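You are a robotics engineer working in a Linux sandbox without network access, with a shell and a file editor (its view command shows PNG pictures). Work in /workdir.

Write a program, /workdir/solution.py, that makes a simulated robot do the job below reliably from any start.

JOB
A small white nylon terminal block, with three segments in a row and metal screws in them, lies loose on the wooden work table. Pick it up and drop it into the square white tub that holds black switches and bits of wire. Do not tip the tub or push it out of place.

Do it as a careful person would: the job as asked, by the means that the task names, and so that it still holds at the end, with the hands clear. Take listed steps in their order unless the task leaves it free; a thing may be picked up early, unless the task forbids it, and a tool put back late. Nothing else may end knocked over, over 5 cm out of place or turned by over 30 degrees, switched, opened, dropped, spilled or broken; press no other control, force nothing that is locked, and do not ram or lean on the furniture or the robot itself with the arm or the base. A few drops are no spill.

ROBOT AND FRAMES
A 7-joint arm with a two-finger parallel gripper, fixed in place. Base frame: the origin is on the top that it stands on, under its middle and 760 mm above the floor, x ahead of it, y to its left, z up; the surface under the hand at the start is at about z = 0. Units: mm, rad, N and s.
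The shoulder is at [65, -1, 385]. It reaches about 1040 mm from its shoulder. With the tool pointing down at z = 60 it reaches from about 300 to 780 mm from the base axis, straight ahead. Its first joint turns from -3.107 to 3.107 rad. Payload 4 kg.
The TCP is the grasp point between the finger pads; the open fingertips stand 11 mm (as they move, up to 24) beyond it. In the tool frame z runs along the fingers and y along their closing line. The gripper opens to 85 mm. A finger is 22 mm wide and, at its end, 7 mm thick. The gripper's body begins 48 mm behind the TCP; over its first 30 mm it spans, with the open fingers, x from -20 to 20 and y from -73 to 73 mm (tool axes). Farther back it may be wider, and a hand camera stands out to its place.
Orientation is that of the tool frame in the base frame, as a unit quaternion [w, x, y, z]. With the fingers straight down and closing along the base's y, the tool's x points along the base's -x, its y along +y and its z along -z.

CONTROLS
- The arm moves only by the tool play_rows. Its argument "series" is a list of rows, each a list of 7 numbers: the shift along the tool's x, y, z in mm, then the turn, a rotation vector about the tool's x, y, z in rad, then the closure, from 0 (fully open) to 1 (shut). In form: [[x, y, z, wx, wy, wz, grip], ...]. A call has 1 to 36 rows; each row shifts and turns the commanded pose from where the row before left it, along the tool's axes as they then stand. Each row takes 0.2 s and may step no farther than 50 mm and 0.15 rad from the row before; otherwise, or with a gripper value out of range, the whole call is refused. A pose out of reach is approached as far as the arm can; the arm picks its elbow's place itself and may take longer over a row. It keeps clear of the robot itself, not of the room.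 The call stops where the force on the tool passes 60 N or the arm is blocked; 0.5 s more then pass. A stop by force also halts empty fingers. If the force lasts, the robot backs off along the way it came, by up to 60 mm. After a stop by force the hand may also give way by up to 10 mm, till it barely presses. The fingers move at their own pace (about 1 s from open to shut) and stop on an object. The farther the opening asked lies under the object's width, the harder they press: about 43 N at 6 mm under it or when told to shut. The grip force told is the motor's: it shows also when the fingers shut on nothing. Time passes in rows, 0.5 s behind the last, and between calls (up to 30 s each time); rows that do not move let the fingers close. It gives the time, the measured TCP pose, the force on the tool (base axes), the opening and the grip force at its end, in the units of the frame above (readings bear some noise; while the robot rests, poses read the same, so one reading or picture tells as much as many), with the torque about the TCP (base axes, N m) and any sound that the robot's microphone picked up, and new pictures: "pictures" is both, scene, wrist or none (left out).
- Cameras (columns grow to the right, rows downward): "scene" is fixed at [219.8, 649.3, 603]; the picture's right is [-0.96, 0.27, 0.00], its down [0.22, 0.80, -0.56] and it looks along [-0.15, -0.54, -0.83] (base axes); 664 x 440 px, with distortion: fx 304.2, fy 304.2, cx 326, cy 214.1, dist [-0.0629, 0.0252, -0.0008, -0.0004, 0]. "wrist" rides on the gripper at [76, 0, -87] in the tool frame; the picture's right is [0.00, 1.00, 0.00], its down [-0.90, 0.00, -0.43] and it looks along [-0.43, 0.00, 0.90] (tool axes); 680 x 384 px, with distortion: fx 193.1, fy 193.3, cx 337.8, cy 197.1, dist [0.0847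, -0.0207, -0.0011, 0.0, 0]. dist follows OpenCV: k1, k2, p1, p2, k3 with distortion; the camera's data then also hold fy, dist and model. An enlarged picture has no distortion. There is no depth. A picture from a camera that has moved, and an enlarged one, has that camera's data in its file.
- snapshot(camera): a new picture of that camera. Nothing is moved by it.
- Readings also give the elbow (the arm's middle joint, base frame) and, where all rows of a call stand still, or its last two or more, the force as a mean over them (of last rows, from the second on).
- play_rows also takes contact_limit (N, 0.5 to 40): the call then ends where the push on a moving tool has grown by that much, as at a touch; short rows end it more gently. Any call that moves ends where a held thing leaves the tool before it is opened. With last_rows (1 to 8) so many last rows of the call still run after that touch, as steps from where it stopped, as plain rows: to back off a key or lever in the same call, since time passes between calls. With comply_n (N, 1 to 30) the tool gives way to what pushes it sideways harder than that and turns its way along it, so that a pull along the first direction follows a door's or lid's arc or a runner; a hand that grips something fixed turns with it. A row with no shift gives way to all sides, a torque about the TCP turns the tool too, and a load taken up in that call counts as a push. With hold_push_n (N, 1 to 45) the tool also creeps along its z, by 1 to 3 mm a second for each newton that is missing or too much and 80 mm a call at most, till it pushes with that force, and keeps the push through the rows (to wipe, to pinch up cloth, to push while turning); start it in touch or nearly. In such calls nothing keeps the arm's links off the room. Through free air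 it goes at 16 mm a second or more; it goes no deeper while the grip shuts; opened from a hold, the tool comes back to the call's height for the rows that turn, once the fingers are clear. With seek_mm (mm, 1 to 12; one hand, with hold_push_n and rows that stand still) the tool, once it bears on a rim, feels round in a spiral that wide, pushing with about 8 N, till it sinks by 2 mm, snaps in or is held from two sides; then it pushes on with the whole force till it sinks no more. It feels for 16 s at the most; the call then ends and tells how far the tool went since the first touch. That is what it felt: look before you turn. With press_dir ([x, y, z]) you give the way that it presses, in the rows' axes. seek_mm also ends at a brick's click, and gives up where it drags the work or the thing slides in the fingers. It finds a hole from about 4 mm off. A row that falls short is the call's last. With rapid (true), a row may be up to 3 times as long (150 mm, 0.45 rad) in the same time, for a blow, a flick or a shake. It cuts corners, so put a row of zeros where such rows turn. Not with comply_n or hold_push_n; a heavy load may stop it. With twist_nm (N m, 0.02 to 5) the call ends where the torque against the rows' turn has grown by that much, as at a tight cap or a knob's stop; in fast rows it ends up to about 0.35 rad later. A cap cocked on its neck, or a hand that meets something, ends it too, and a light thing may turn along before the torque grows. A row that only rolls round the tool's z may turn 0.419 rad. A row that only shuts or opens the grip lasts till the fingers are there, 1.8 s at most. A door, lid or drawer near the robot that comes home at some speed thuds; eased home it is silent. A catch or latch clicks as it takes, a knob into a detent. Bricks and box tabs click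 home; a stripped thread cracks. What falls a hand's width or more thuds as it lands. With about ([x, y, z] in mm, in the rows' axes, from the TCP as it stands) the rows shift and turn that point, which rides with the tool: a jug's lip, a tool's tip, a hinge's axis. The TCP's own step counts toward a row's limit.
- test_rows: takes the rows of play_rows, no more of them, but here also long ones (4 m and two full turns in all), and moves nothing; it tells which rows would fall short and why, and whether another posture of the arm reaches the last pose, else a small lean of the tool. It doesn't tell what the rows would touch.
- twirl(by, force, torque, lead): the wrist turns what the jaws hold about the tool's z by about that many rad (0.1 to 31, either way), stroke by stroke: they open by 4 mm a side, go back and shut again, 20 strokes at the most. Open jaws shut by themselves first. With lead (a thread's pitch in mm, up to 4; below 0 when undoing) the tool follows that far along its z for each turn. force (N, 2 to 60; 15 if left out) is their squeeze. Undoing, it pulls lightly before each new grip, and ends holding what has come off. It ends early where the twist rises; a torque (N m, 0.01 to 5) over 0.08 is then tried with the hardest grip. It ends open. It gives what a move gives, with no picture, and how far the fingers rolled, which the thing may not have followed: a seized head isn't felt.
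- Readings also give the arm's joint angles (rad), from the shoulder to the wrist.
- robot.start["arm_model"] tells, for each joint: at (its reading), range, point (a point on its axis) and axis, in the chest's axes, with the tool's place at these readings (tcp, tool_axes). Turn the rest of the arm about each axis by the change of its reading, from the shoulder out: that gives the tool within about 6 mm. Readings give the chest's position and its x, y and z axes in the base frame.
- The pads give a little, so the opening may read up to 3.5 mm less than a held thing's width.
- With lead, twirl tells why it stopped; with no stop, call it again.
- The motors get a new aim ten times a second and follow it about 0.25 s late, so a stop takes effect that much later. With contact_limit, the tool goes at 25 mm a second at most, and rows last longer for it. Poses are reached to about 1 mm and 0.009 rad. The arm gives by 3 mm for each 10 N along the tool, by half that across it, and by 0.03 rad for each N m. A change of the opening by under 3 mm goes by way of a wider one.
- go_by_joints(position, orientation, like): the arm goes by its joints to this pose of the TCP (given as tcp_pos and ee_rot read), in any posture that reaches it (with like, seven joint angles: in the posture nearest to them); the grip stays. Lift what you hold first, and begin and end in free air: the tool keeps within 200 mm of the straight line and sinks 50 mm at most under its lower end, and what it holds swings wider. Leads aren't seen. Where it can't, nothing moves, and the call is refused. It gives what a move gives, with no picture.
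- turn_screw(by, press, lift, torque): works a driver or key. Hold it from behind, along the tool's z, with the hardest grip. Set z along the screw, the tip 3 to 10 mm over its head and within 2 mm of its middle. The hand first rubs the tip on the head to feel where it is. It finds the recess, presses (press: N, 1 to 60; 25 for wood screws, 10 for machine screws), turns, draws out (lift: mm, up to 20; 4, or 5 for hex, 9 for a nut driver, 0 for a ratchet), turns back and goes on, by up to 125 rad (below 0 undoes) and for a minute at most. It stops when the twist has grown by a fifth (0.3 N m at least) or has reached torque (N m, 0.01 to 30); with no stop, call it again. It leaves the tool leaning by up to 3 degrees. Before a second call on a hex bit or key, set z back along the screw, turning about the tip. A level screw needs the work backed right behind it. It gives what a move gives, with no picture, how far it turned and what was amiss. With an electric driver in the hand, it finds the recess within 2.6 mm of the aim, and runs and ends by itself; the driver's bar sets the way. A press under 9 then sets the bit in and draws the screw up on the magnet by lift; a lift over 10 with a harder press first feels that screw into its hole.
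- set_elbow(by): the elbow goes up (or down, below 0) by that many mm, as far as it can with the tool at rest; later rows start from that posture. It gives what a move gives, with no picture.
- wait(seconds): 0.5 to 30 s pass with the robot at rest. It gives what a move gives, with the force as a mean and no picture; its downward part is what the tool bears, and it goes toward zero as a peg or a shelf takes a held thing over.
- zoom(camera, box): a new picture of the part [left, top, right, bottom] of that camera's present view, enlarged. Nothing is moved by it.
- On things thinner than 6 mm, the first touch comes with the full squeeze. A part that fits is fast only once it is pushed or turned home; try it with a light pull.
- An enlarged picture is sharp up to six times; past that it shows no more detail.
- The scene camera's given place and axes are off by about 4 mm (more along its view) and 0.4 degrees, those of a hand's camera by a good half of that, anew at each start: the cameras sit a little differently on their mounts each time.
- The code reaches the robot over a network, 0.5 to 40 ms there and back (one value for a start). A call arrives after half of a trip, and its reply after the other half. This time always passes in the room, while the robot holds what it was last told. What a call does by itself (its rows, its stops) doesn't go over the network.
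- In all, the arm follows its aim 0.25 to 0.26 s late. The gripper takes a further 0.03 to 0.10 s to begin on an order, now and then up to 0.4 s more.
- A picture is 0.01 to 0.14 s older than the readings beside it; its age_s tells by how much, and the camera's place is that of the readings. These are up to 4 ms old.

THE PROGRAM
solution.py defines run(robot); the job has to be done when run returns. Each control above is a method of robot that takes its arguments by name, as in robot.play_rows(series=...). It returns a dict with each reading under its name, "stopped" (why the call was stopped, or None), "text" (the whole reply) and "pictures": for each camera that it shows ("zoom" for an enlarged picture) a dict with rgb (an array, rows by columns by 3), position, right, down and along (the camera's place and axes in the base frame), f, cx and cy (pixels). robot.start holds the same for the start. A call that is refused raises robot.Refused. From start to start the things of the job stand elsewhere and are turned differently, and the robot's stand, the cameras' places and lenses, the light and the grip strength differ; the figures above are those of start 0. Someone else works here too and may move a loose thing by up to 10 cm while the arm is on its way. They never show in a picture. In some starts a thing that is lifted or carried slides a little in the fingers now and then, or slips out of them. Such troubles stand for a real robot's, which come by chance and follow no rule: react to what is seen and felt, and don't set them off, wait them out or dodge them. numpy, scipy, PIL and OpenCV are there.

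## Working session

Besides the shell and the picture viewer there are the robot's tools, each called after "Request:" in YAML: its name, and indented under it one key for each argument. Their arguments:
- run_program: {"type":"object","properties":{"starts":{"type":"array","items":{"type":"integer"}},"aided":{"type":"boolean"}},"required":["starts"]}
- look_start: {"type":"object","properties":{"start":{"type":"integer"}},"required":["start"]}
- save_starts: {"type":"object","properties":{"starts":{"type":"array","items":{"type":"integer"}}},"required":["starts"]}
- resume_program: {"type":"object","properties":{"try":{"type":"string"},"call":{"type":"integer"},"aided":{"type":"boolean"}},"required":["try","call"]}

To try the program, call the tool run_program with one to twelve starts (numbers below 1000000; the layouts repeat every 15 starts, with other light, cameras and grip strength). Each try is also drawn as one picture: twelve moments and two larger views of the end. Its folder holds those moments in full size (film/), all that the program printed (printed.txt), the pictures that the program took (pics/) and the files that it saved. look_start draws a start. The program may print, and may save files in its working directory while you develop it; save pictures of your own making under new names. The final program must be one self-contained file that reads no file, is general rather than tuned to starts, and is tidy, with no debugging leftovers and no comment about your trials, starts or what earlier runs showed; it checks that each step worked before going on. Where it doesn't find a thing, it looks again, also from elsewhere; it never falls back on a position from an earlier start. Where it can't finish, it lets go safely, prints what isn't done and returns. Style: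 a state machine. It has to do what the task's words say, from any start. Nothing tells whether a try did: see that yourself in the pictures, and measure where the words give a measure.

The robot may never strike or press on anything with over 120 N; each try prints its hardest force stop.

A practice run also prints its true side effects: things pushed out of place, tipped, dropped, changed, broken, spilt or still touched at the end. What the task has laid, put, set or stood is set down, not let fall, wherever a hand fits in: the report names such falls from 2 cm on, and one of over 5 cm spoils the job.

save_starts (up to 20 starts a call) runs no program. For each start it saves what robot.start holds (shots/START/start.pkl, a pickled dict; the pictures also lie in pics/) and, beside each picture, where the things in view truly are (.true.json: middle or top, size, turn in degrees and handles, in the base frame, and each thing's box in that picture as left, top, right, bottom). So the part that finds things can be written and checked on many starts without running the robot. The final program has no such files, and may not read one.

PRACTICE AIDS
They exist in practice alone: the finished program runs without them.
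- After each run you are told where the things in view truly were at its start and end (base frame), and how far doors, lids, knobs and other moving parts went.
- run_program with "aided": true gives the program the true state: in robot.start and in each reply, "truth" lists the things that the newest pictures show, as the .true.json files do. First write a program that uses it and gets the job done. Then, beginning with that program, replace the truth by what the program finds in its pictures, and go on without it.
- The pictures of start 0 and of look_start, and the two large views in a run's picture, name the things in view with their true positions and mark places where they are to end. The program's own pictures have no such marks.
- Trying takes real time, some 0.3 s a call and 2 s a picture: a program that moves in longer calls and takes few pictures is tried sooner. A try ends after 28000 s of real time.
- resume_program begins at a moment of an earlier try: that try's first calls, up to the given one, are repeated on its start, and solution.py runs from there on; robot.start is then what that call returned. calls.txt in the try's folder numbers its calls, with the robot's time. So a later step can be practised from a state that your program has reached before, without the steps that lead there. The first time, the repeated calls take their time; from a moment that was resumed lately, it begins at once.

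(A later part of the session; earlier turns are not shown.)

Request:
run_program:
  starts: [0]
  aided: true

```text
start 0: the program ran to its end; ended at 18 s after 28 calls; force stops 0; side effects: none; picture: runs/002_start0/film.png
truly, at the start (base frame, mm): three-way nylon terminal strip middle [267.0, 595.0, 8.0], turned 69.0 degrees; white parts tub middle [209.0, 357.0, 34.0], turned -128.0 degrees; black three-way adapter middle [97.0, 328.0, 18.0], turned -123.0 degrees; black flat plug middle [120.0, 352.0, 7.0], turned -145.0 degrees; thin black wire middle [220.0, 361.0, 17.0]; lever switch middle [203.0, 382.0, 9.0], turned 65.0 degrees; push switch middle [180.0, 347.0, 10.0], turned -103.0 degrees; white three-way adapter middle [123.0, 298.0, 17.0], turned -117.0 degrees; black extension lead middle [68.0, 319.0, 3.0]; rocker switch middle [205.0, 321.0, 9.0], turned -149.0 degrees; clear lamp flex middle [158.0, 276.0, 15.0]; neon indicator lamp middle [220.0, 325.0, 6.0], turned 92.0 degrees; translucent connector housing middle [172.0, 288.0, 5.0], turned -94.0 degrees; braided sleeving middle [135.0, 265.0, 6.0]; grey cord sleeve middle [108.0, 259.0, 5.0], turned -134.0 degrees; thick white cable middle [312.0, 390.0, 5.0]
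truly, at the end (base frame, mm): three-way nylon terminal strip middle [209.0, 355.0, 27.0], turned 67.0 degrees; white parts tub middle [209.0, 357.0, 34.0], turned -128.0 degrees; thin black wire middle [218.0, 361.0, 17.0]; thin tan wire middle [181.0, 380.0, 15.0]; thin red-brown wire middle [216.0, 326.0, 12.0]; insulating disc middle [191.0, 384.0, 13.0], turned -127.0 degrees; ochre wire middle [186.0, 359.0, 10.0]; lever switch middle [202.0, 383.0, 9.0], turned 64.0 degrees; push switch middle [180.0, 347.0, 10.0], turned -103.0 degrees; rocker switch middle [205.0, 321.0, 9.0], turned -149.0 degrees; yellow wire middle [184.0, 359.0, 6.0]; grey spade connector middle [174.0, 363.0, 9.0], turned 176.0 degrees; plug contact middle [213.0, 357.0, 4.0], turned -165.0 degrees; plug contact middle [194.0, 360.0, 4.0], turned -75.0 degrees; grey spade connector middle [227.0, 344.0, 4.0], turned 168.0 degrees; grey spade connector middle [235.0, 354.0, 4.0], turned -115.0 degrees
.218, -0.302, 1.079, 0.368, 0.892, 2.892] 7.7
move [266.8 595.7  27.2] -> [266.7, 595.8, 27.4] None [0.5, -0.7, 0.9] 17.3 [1.105, 1.218, -0.302, 1.079, 0.368, 0.892, 2.892] 9.1
time: 9.1
tcp_pos: [266.7, 595.8, 27.4]
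ee_rot: [0.002, -0.565, 0.825, 0.0]
force: [0.5, -0.7, 0.9]
mean force: [-0.17, 0.0, 0.08]
wrist_torque: [-0.01, -0.02, -0.03]
finger_gap: 17.3
gripper_force: 42.8
joint angles: [1.105, 1.218, -0.302, 1.079, 0.368, 0.892, 2.892]
elbow: [241.3, 350.5, 531.4]
joints allow a turn about the tool's z of: [6.283, -0.349]
chest position: [-0.0, 0.2, 384.7]
chest axes: [[1.0, 0.0, 0.0], [0.0, 1.0, 0.0], [0.0, 0.0, 1.0]]
move [267. 595. 115.] -> [268.5, 594.7, 115.0] None [-0.6, -0.5, -1.7] 17.3 [1.084, 1.082, -0.344, 1.082, 0.358, 1.03, 2.901] 10.3
3.68 times; it has an f, cx and cy of its own
{'position': array([241. , 524.4, 202.3]), 'right': array([-0.9317,  0.3632, -0.0016]), 'down': array([0.3267, 0.8398, 0.4335]), 'along': array([ 0.1588,  0.4033, -0.9011]), 'f': 710.0, 'cx': 342.7, 'cy': 70.1, 'age_s': 0.047, 'rgb': (385, 680, 3)}
move [209. 357. 115.] -> [208.8, 354.9, 112.7] None [-0.6, -0.1, -0.3] 17.3 [0.944, 0.71, -0.319, 2.063, 0.506, 0.44, 2.688] 12.7
{'name': 'three-way nylon terminal strip', 'centre': [209.0, 353.0, 93.0], 'size': [27.0, 17.0, 15.0], 'yaw': 69.0, 'tilt': 0, 'foot_top_z': [85.0, 100.0]}
move [209. 357.  50.] -> [207.4, 358.3, 51.1] None [-0.5, -0.3, -0.6] 16.5 [1.035, 0.855, -0.202, 2.059, 0.588, 0.279, 2.604] 15.8
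{'name': 'three-way nylon terminal strip', 'centre': [207.0, 357.0, 31.0], 'size': [27.0, 17.0, 15.0], 'yaw': 69.0, 'tilt': 0, 'foot_top_z': [24.0, 39.0]}
move [207.4 358.3  51.1] -> [207.3, 358.3, 51.0] None [0.7, -0.2, 0.6] 32.3 [1.035, 0.855, -0.202, 2.059, 0.588, 0.278, 2.604] 16.8
{'name': 'three-way nylon terminal strip', 'centre': [208.0, 356.0, 28.0], 'size': [27.0, 17.0, 15.0], 'yaw': 68.0, 'tilt': 27, 'foot_top_z': [15.0, 40.0]}
move [209. 357. 150.] -> [209.5, 355.7, 150.5] None [0.4, -0.3, 0.8] 32.3 [0.894, 0.628, -0.389, 2.042, 0.449, 0.548, 2.74] 18.0
2.73 times; it has an f, cx and cy of its own
{'position': array([181.9, 284.9, 237.5]), 'right': array([-0.932 ,  0.3626, -0.0027]), 'down': array([0.3255, 0.8397, 0.4347]), 'along': array([ 0.16  ,  0.4041, -0.9006]), 'f': 527.2, 'cx': 338.1, 'cy': 238.7, 'age_s': 0.049, 'rgb': (385, 680, 3)}
{'name': 'three-way nylon terminal strip', 'centre': [209.0, 355.0, 27.0], 'size': [27.0, 17.0, 15.0], 'yaw': 67.0, 'tilt': 30, 'foot_top_z': [14.0, 40.0]}
```

```bash
cd /workdir; ls runs/002_start0 runs/002_start0/*/; head -c 3500 runs/002_start0/printed.txt; cat runs/002_start0/calls.txt | cut -c1-150; python3 -c "
import pickle,cv2,numpy as np,glob
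L=pickle.load(open(glob.glob('runs/002_start0/**/log.pkl',recursive=True)[0],'rb'))
ims=[]
for tag,r in L:
    for c,p in r['pictures'].items():
        im=np.zeros((390,680,3),np.uint8); a=p['rgb'][:390,:680,::-1]; im[:a.shape[0],:a.shape[1]]=a
        cv2.putText(im,tag+str(p['rgb'].shape),(5,20),0,.6,(0,255,0),2); ims.append(im)
while len(ims)%8: ims.append(ims[0]*0)
for g in range(0,len(ims),8):
    cv2.imwrite(f'pics/l_{g}.png',np.vstack([np.hstack(ims[g+k:g+k+2]) for k in (0,2,4,6)]))
"
```

```text
runs/002_start0:
calls.txt
film
film.png
log.pkl
pics
printed.txt
solution.py

runs/002_start0/film/:
00_0s.png
01_0s.png
02_5s.png
03_5s.png
04_5s.png
05_13s.png
06_13s.png
07_18s.png
08_18s.png
09_18s.png
10_18s.png
11_18s.png

runs/002_start0/pics/:
000_scene.json
000_scene.png
000_wrist.json
000_wrist.png
002_wrist.json
002_wrist.png
003_zoom.json
003_zoom.png
004_zoom.json
004_zoom.png
006_wrist.json
006_wrist.png
007_zoom.json
007_zoom.png
010_wrist.json
010_wrist.png
011_zoom.json
011_zoom.png
013_wrist.json
013_wrist.png
015_wrist.json
015_wrist.png
017_wrist.json
017_wrist.png
019_wrist.json
019_wrist.png
020_zoom.json
020_zoom.png
023_wrist.json
023_wrist.png
025_wrist.json
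025_wrist.png
027_wrist.json
027_wrist.png
030_wrist.json
030_wrist.png
031_zoom.json
031_zoom.png
move [238. 476. 300.] -> [238.8, 476.2, 299.9] None [0.2, 0.0, -0.2] 85.1 [1.016, 0.583, -0.316, 1.44, 0.187, 1.147, 2.892] 2.2
8.57 times; it has an f, cx and cy of its own
{'position': array([205.6, 408. , 387.6]), 'right': array([-0.8947,  0.4467,  0.0021]), 'down': array([0.4034, 0.8059, 0.4333]), 'along': array([ 0.1919,  0.3886, -0.9013]), 'f': 1654.4, 'cx': 240.2, 'cy': 154.7, 'age_s': 0.026, 'rgb': (385, 680, 3)}
3.59 times; it has an f, cx and cy of its own
{'position': array([205.5, 408.1, 387.6]), 'right': array([-0.8944,  0.4473,  0.002 ]), 'down': array([0.4038, 0.8056, 0.4335]), 'along': array([ 0.1923,  0.3885, -0.9012]), 'f': 692.5, 'cx': 401.8, 'cy': 619.9, 'age_s': 0.042, 'rgb': (385, 680, 3)}
move [267. 595. 150.] -> [266.6, 593.6, 147.1] None [0.6, 0.0, -0.6] 38.2 [1.117, 1.031, -0.274, 1.061, 0.267, 1.089, 2.955] 4.2
5.31 times; it has an f, cx and cy of its own
{'position': array([239.4, 524. , 235.1]), 'right': array([-0.9321,  0.3623, -0.003 ]), 'down': array([0.3268, 0.8444, 0.4244]), 'along': array([ 0.1563,  0.3945, -0.9055]), 'f': 1025.7, 'cx': 341.5, 'cy': 311.0, 'age_s': 0.051, 'rgb': (385, 680, 3)}
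move [267. 595.  70.] -> [267.9, 596.3, 72.7] None [0.3, 0.0, 0.3] 38.2 [1.101, 1.145, -0.311, 1.082, 0.347, 0.96, 2.906] 5.4
3.76 times; it has an f, cx and cy of its own
{'position': array([240.2, 525.8, 159.9]), 'right': array([-0.932 ,  0.3625, -0.0022]), 'down': array([0.3261, 0.8407, 0.4322]), 'along': array([ 0.1585,  0.4021, -0.9018]), 'f': 726.6, 'cx': 341.0, 'cy': 190.8, 'age_s': 0.043, 'rgb': (385, 680, 3)}
move [267. 595.  45.] -> [267.0, 594.5, 43.9] None [-0.1, 0.4, -0.5] 38.2 [1.101, 1.189, -0.307, 1.087, 0.363, 0.913, 2.904] 6.4
move [267. 595.  26.] -> [266.8, 595.7, 27.2] None [-0.5, 0.7, -0.3] 38.2 [1.105, 1.218, -0.302, 1.079, 0.368, 0.892, 2.892] 7.7
move [266.8 595.7  27.2] -> [266.7, 595.8, 27.4] None [0.5, -0.7, 0.9] 17.3 [1.105, 1.218, -0.302, 1.079, 0.368, 0.892, 2.892] 9.1
time: 9.1
tcp_pos: [266.7, 595.8, 27.4]
ee_rot: [0.002, -0.565, 0.825, 0.0]
force: [0.5, -0.7, 0.9]
mean force: [-0.17, 0.0, 0.08]
wrist_torque: [-0.01, -0.02, -0.03]
finger_gap: 17.3
gripper_force: 42.8
joint angles: [1.105, 1.218, -0.302, 1.079, 0.368, 0.892, 2.892]
elbow: [241.3, 350.5, 531.4]
joints allow a turn about the tool's z of: [6.283, -0.349]
chest position: [-0.0, 0.2, 384.7]
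chest axes: [[1.0, 0.0, 0.0], [0.0, 1.0, 0.0], [0.0, 0.0, 1.0]]
move [267. 595. 115.] -> [268.5, 594.7, 115.0] None [-0.6, -0.5, -1.7] 17.3 [1.084, 1.082, -0.344, 1.082, 0.358, 1.03, 2.901] 10.3
3.68 times; it has an f, cx and cy of its own
{'position': array([241. , 524.4, 202.3]), 'right': array([-0.9317,  0.3632, -0.0016]), 'down': array([0.3267, 0.8398, 0.4335]), 'along': array([ 0.1588,  0.4033, -0.9011]), 'f': 710.0, 'cx': 342.7, 'cy': 70.1, 'age_s': 0.047, 'rgb': (385, 680, 3)}
move [209. 357. 115.] -> [208.8, 354.9, 112.7] None [-0.6, -0.1, -0.3] 17.3 [0.944, 0.71, -0.319, 2.063, 0.506, 0.44, 2.688] 12.7
{'name': 'three-way nylon terminal strip', 'centre': [209.0, 353.0, 93.0], 'size': [27.0, 17.0, 15.0], 'yaw': 69.0, 'tilt': 0, 'foot_top_z': [85.0, 100.0]}
move [209. 357.  50.] -> [207.4, 358.3, 51.1] None [-0.5, -0.3, -0.6] 16.5 [1.035, 0.855, -0.202, 2.059, 0.588, 0.279, 2.604] 15.8
{'name': 'three-way nylon terminal strip', 'centre': [207.0, 357.0, 31.0], 'size': [27.0, 17.0, 15.0], 'yaw': 69.0, 'tilt': 0, 'foot_top_z': [24.0, 39.0]}
move [207.4 358.3  51.1] -> [207.3, 358.3, 51.0] None [0.7, -0.2, 0.6] 32.3 [1.035, 0.851 2.2 s play_rows
2 2.2 s snapshot
3 2.2 s zoom
4 2.3 s zoom
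5 4.2 s play_rows
6 4.2 s snapshot
7 4.2 s zoom
8 5.4 s play_rows
9 5.4 s snapshot
10 5.5 s zoom
11 6.4 s play_rows
12 6.4 s snapshot
13 7.7 s play_rows
14 7.8 s snapshot
15 9.1 s play_rows
16 9.1 s snapshot
17 10.3 s play_rows
18 10.3 s snapshot
19 10.3 s zoom
20 12.7 s play_rows
21 12.7 s snapshot
22 15.8 s play_rows
23 15.8 s snapshot
24 16.8 s play_rows
25 16.8 s snapshot
26 18.0 s play_rows
27 18.0 s snapshot
28 18.1 s zoom
```

View /workdir/pics/l_0.png

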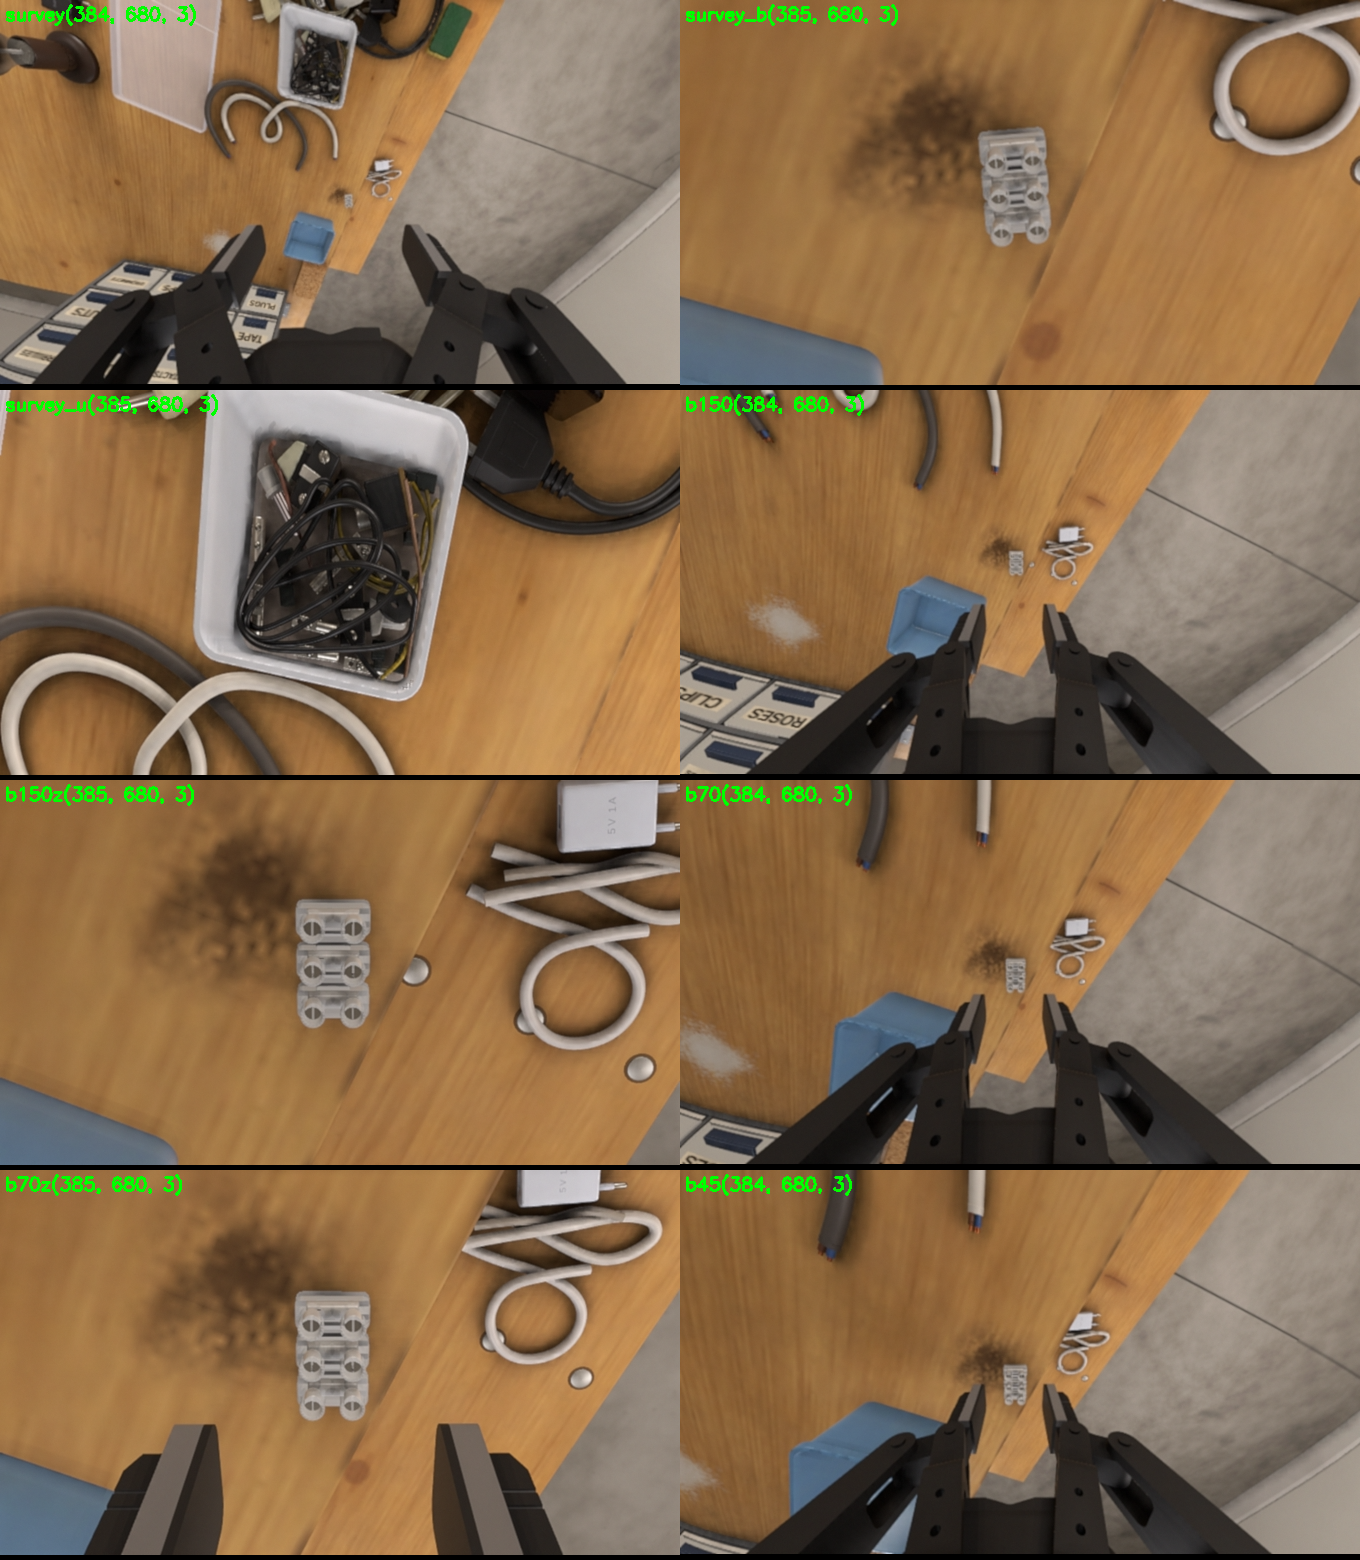

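View /workdir/pics/l_8.png

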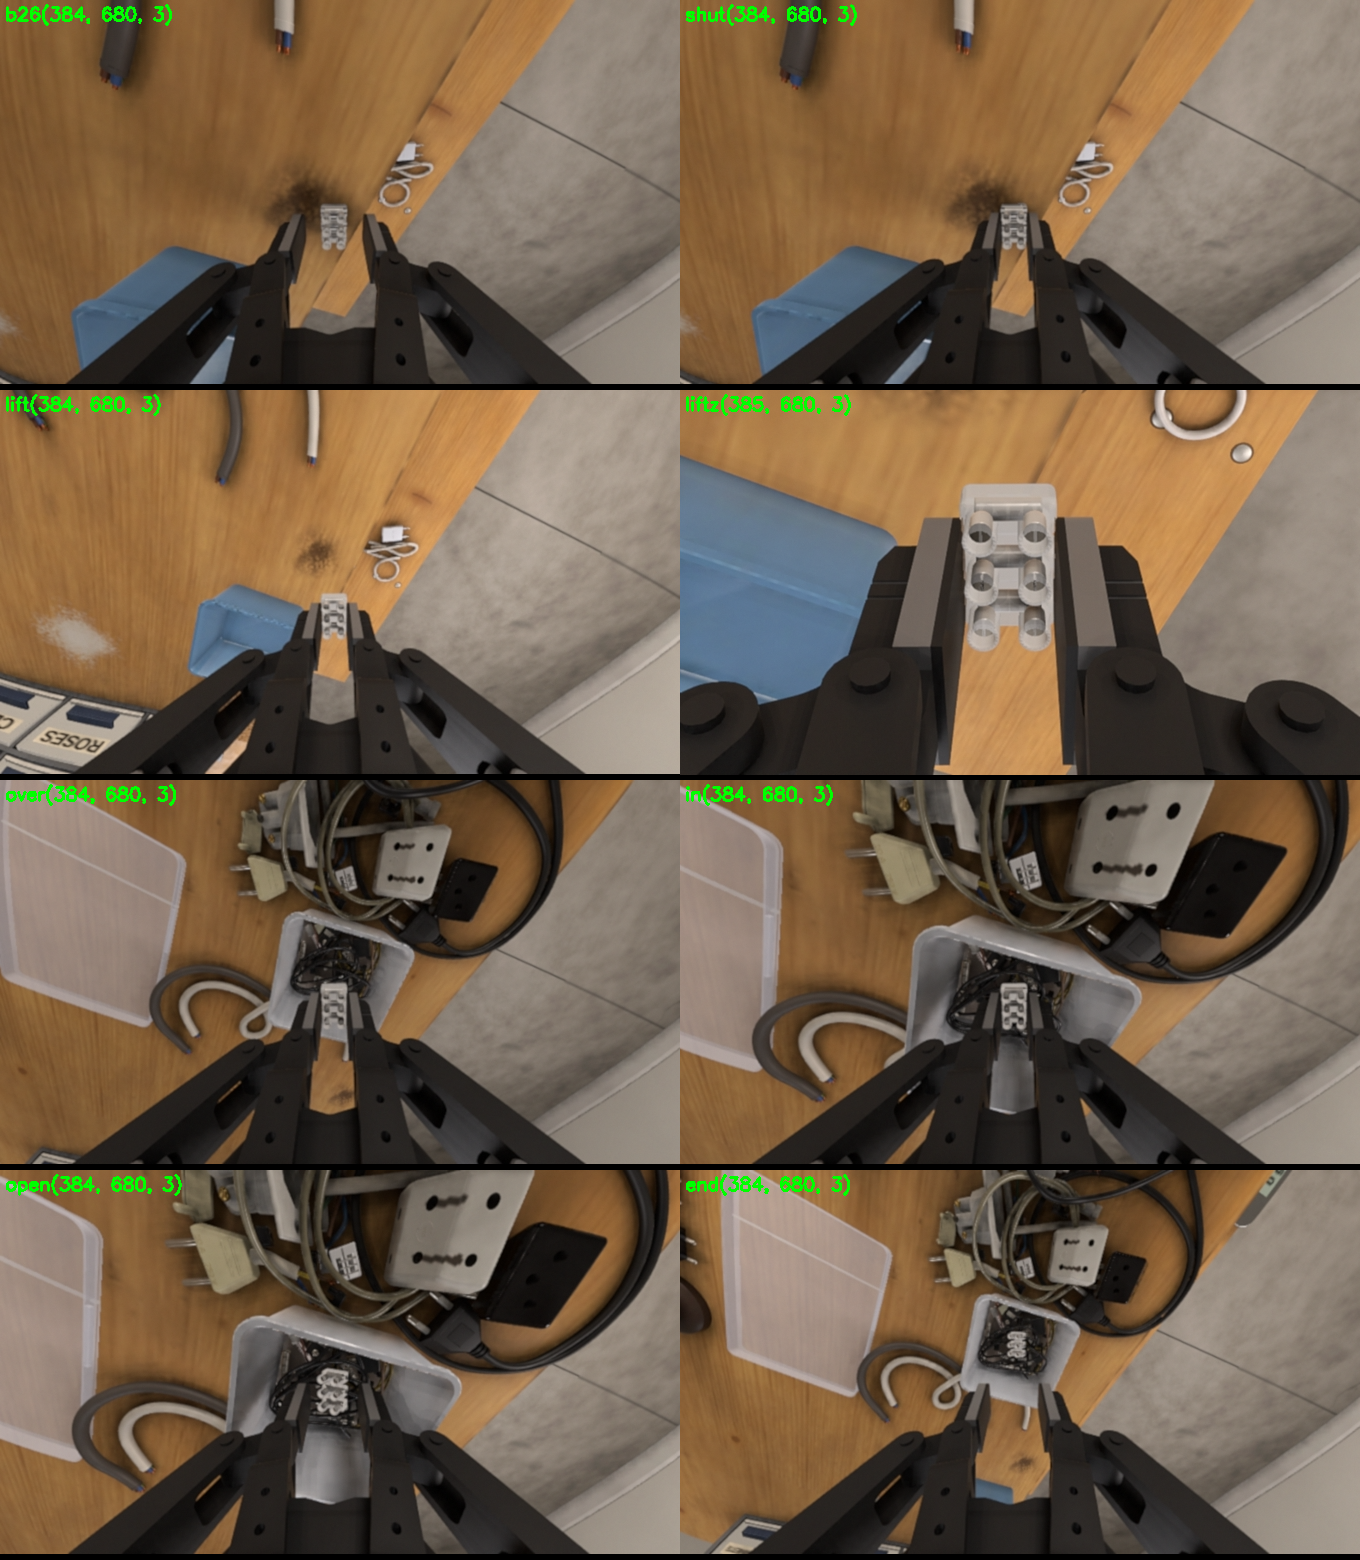

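```bash
cd /workdir; cat > solution.py <<'EOF'
import pickle
import numpy as np
from scipy.spatial.transform import Rotation as Rot

def down(yaw):
    return Rot.from_euler('z', yaw).as_matrix() @ np.diag([-1., 1., -1.])

def wrap(a, period=2*np.pi):
    return (a + period/2) % period - period/2

def azim(p): return np.arctan2(p[1], p[0]-60)
B = 'three-way nylon terminal strip'; U = 'white parts tub'
class Arm:
    def __init__(s, robot):
        s.robot = robot; s.r = robot.start; s.grip = 0.; s.log = []; s.T = {}; s.upd(s.r, 'start')
    def upd(s, r, tag):
        for t in r.get('truth', []):
            if t['name'] in (B, U) and t['name'] in s.T and np.linalg.norm(np.subtract(t['centre'], s.T[t['name']]['centre'])) > 4 and not (t['name'] == B and 10 < s.r['finger_gap'] < 30):
                print('CH', tag, t['name'][:5], s.T[t['name']]['centre'], t['centre'], t['yaw'], t['tilt'])
            s.T[t['name']] = t
    @property
    def p(s): return np.array(s.r['tcp_pos'], float)
    @property
    def R(s):
        w, x, y, z = s.r['ee_rot']; return Rot.from_quat([x, y, z, w]).as_matrix()
    @property
    def yaw(s): return np.arctan2(-s.R[0,1], s.R[1,1])
    def pick_yaw(s, p, yaw, period):
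        opts = s.yaw + wrap(yaw - s.yaw, period) + period*np.arange(-2, 3)
        j = s.r['joint angles'][6] + opts - s.yaw - wrap(azim(p) - azim(s.p))
        return opts[np.argmin(np.abs(opts - s.yaw) + 20*np.maximum(0, np.abs(j) - 2.6))]
    def free_yaw(s, p):
        j = s.r['joint angles'][6] - wrap(azim(p) - azim(s.p))
        return s.yaw + np.clip(j, -2.6, 2.6) - j
    def move(s, p, yaw=None, grip=None, step=35., **kw):
        if grip is not None: s.grip = grip
        yaw = s.free_yaw(p) if yaw is None else yaw
        d = np.array(p) - s.p; y0 = s.yaw
        n = int(max(1, np.ceil(np.linalg.norm(d)/step), np.ceil(abs(yaw-y0)/.13)))
        rows = []; C = s.R
        for i in range(n):
            N = down(y0 + (yaw-y0)*(i+1)/n)
            rows.append([*(C.T @ d/n), *Rot.from_matrix(C.T @ N).as_rotvec(), s.grip]); C = N
        rows += [[0]*6+[s.grip]]*2
        s.r = s.robot.play_rows(series=[[float(v) for v in r] for r in rows], **kw)
        if s.r['stopped'] or np.linalg.norm(s.p-p) > 3: print('move', np.round(p,1), '->', s.r['tcp_pos'], s.r['stopped'], s.r['finger_gap'], s.r['joint angles'][6])
    def shot(s, tag, cam='wrist'):
        r = s.robot.snapshot(camera=cam); s.upd(r, tag); s.log.append((tag, r, s.r, dict(s.T))); return r
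    def zoom(s, tag, r, P, half, cam='wrist'):
        c = r['pictures'][cam]; d = np.array(P) - c['position']; H, W = c['rgb'].shape[:2]
        z = d @ c['along']; u = c['cx'] + c['f']*(d @ c['right'])/z; v = c['cy'] + c['f']*(d @ c['down'])/z
        h = half*c['f']/z
        try: r = s.robot.zoom(camera=cam, box=[int(max(0,u-h*1.77)), int(max(0,v-h)), int(min(W,u+h*1.77)), int(min(H,v+h))])
        except s.robot.Refused as e: print(e); return
        s.log.append((tag, r, s.r, dict(s.T)))

def run(robot):
    a = Arm(robot); T = a.T
    try: job(a, T)
    finally: pickle.dump(a.log, open('log.pkl', 'wb'))

def job(a, T):
    u = np.array(T[U]['centre'])
    p = u + [0, 0, 240]; y = a.free_yaw(p); p = p - 30*down(y)[:, 0]
    a.move(p, y); r = a.shot('tub'); a.zoom('tubz', r, T[U]['centre'], 80)
    b = np.array(T[B]['centre'])
    p = (b+u)/2; p[2] = 280
    a.move(p); r = a.shot('survey'); a.zoom('survey_b', r, T[B]['centre'], 45)
    for attempt in range(4):
        b = np.array(T[B]['centre'])
        a.move([b[0], b[1], 150]); r = a.shot('b150'); a.zoom('b150z', r, T[B]['centre'], 45)
        for k in range(3):
            b = np.array(T[B]['centre'])
            yaw = a.pick_yaw(b, np.radians(T[B]['yaw']), np.pi)
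            a.move([b[0], b[1], 80], yaw, grip=.58); r = a.shot('b80'); a.zoom('b80z', r, T[B]['centre'], 45)
            if np.linalg.norm(b - T[B]['centre']) > 4: continue
            a.move([b[0], b[1], 26], step=8, contact_limit=5); a.shot('b26')
            if np.linalg.norm(b - T[B]['centre']) < 4: break
            a.move([b[0], b[1], 80])
        a.move(a.p, grip=1.)
        g = [a.r['finger_gap']]
        a.move([b[0], b[1], 112]); r = a.shot('lift'); g.append(a.r['finger_gap'])
        if a.r['finger_gap'] > 8 and not a.r['stopped']:
            u = np.array(T[U]['centre'])
            a.move([u[0], u[1], 112]); r = a.shot('over'); g.append(a.r['finger_gap'])
        if a.r['finger_gap'] > 8 and not a.r['stopped']:
            u = np.array(T[U]['centre']); a.move([u[0], u[1], 112])
            a.move([u[0], u[1], 54], step=8, contact_limit=3); r = a.shot('in')
            a.move(a.p, grip=.66)
            a.move([u[0], u[1], 150]); 
            p = u + [0, 0, 140]; y = a.yaw; p = p - 30*down(y)[:, 0]
            a.move(p, y, grip=0); r = a.shot('end'); a.zoom('endz', r, u, 70)
            print(g); return
        print('LOST', g, a.r['tcp_pos'], a.r['text'][-150:])
        a.move([*a.p[:2], 200], grip=0); a.shot('lost')
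EOF
```

```text
(no output)
```

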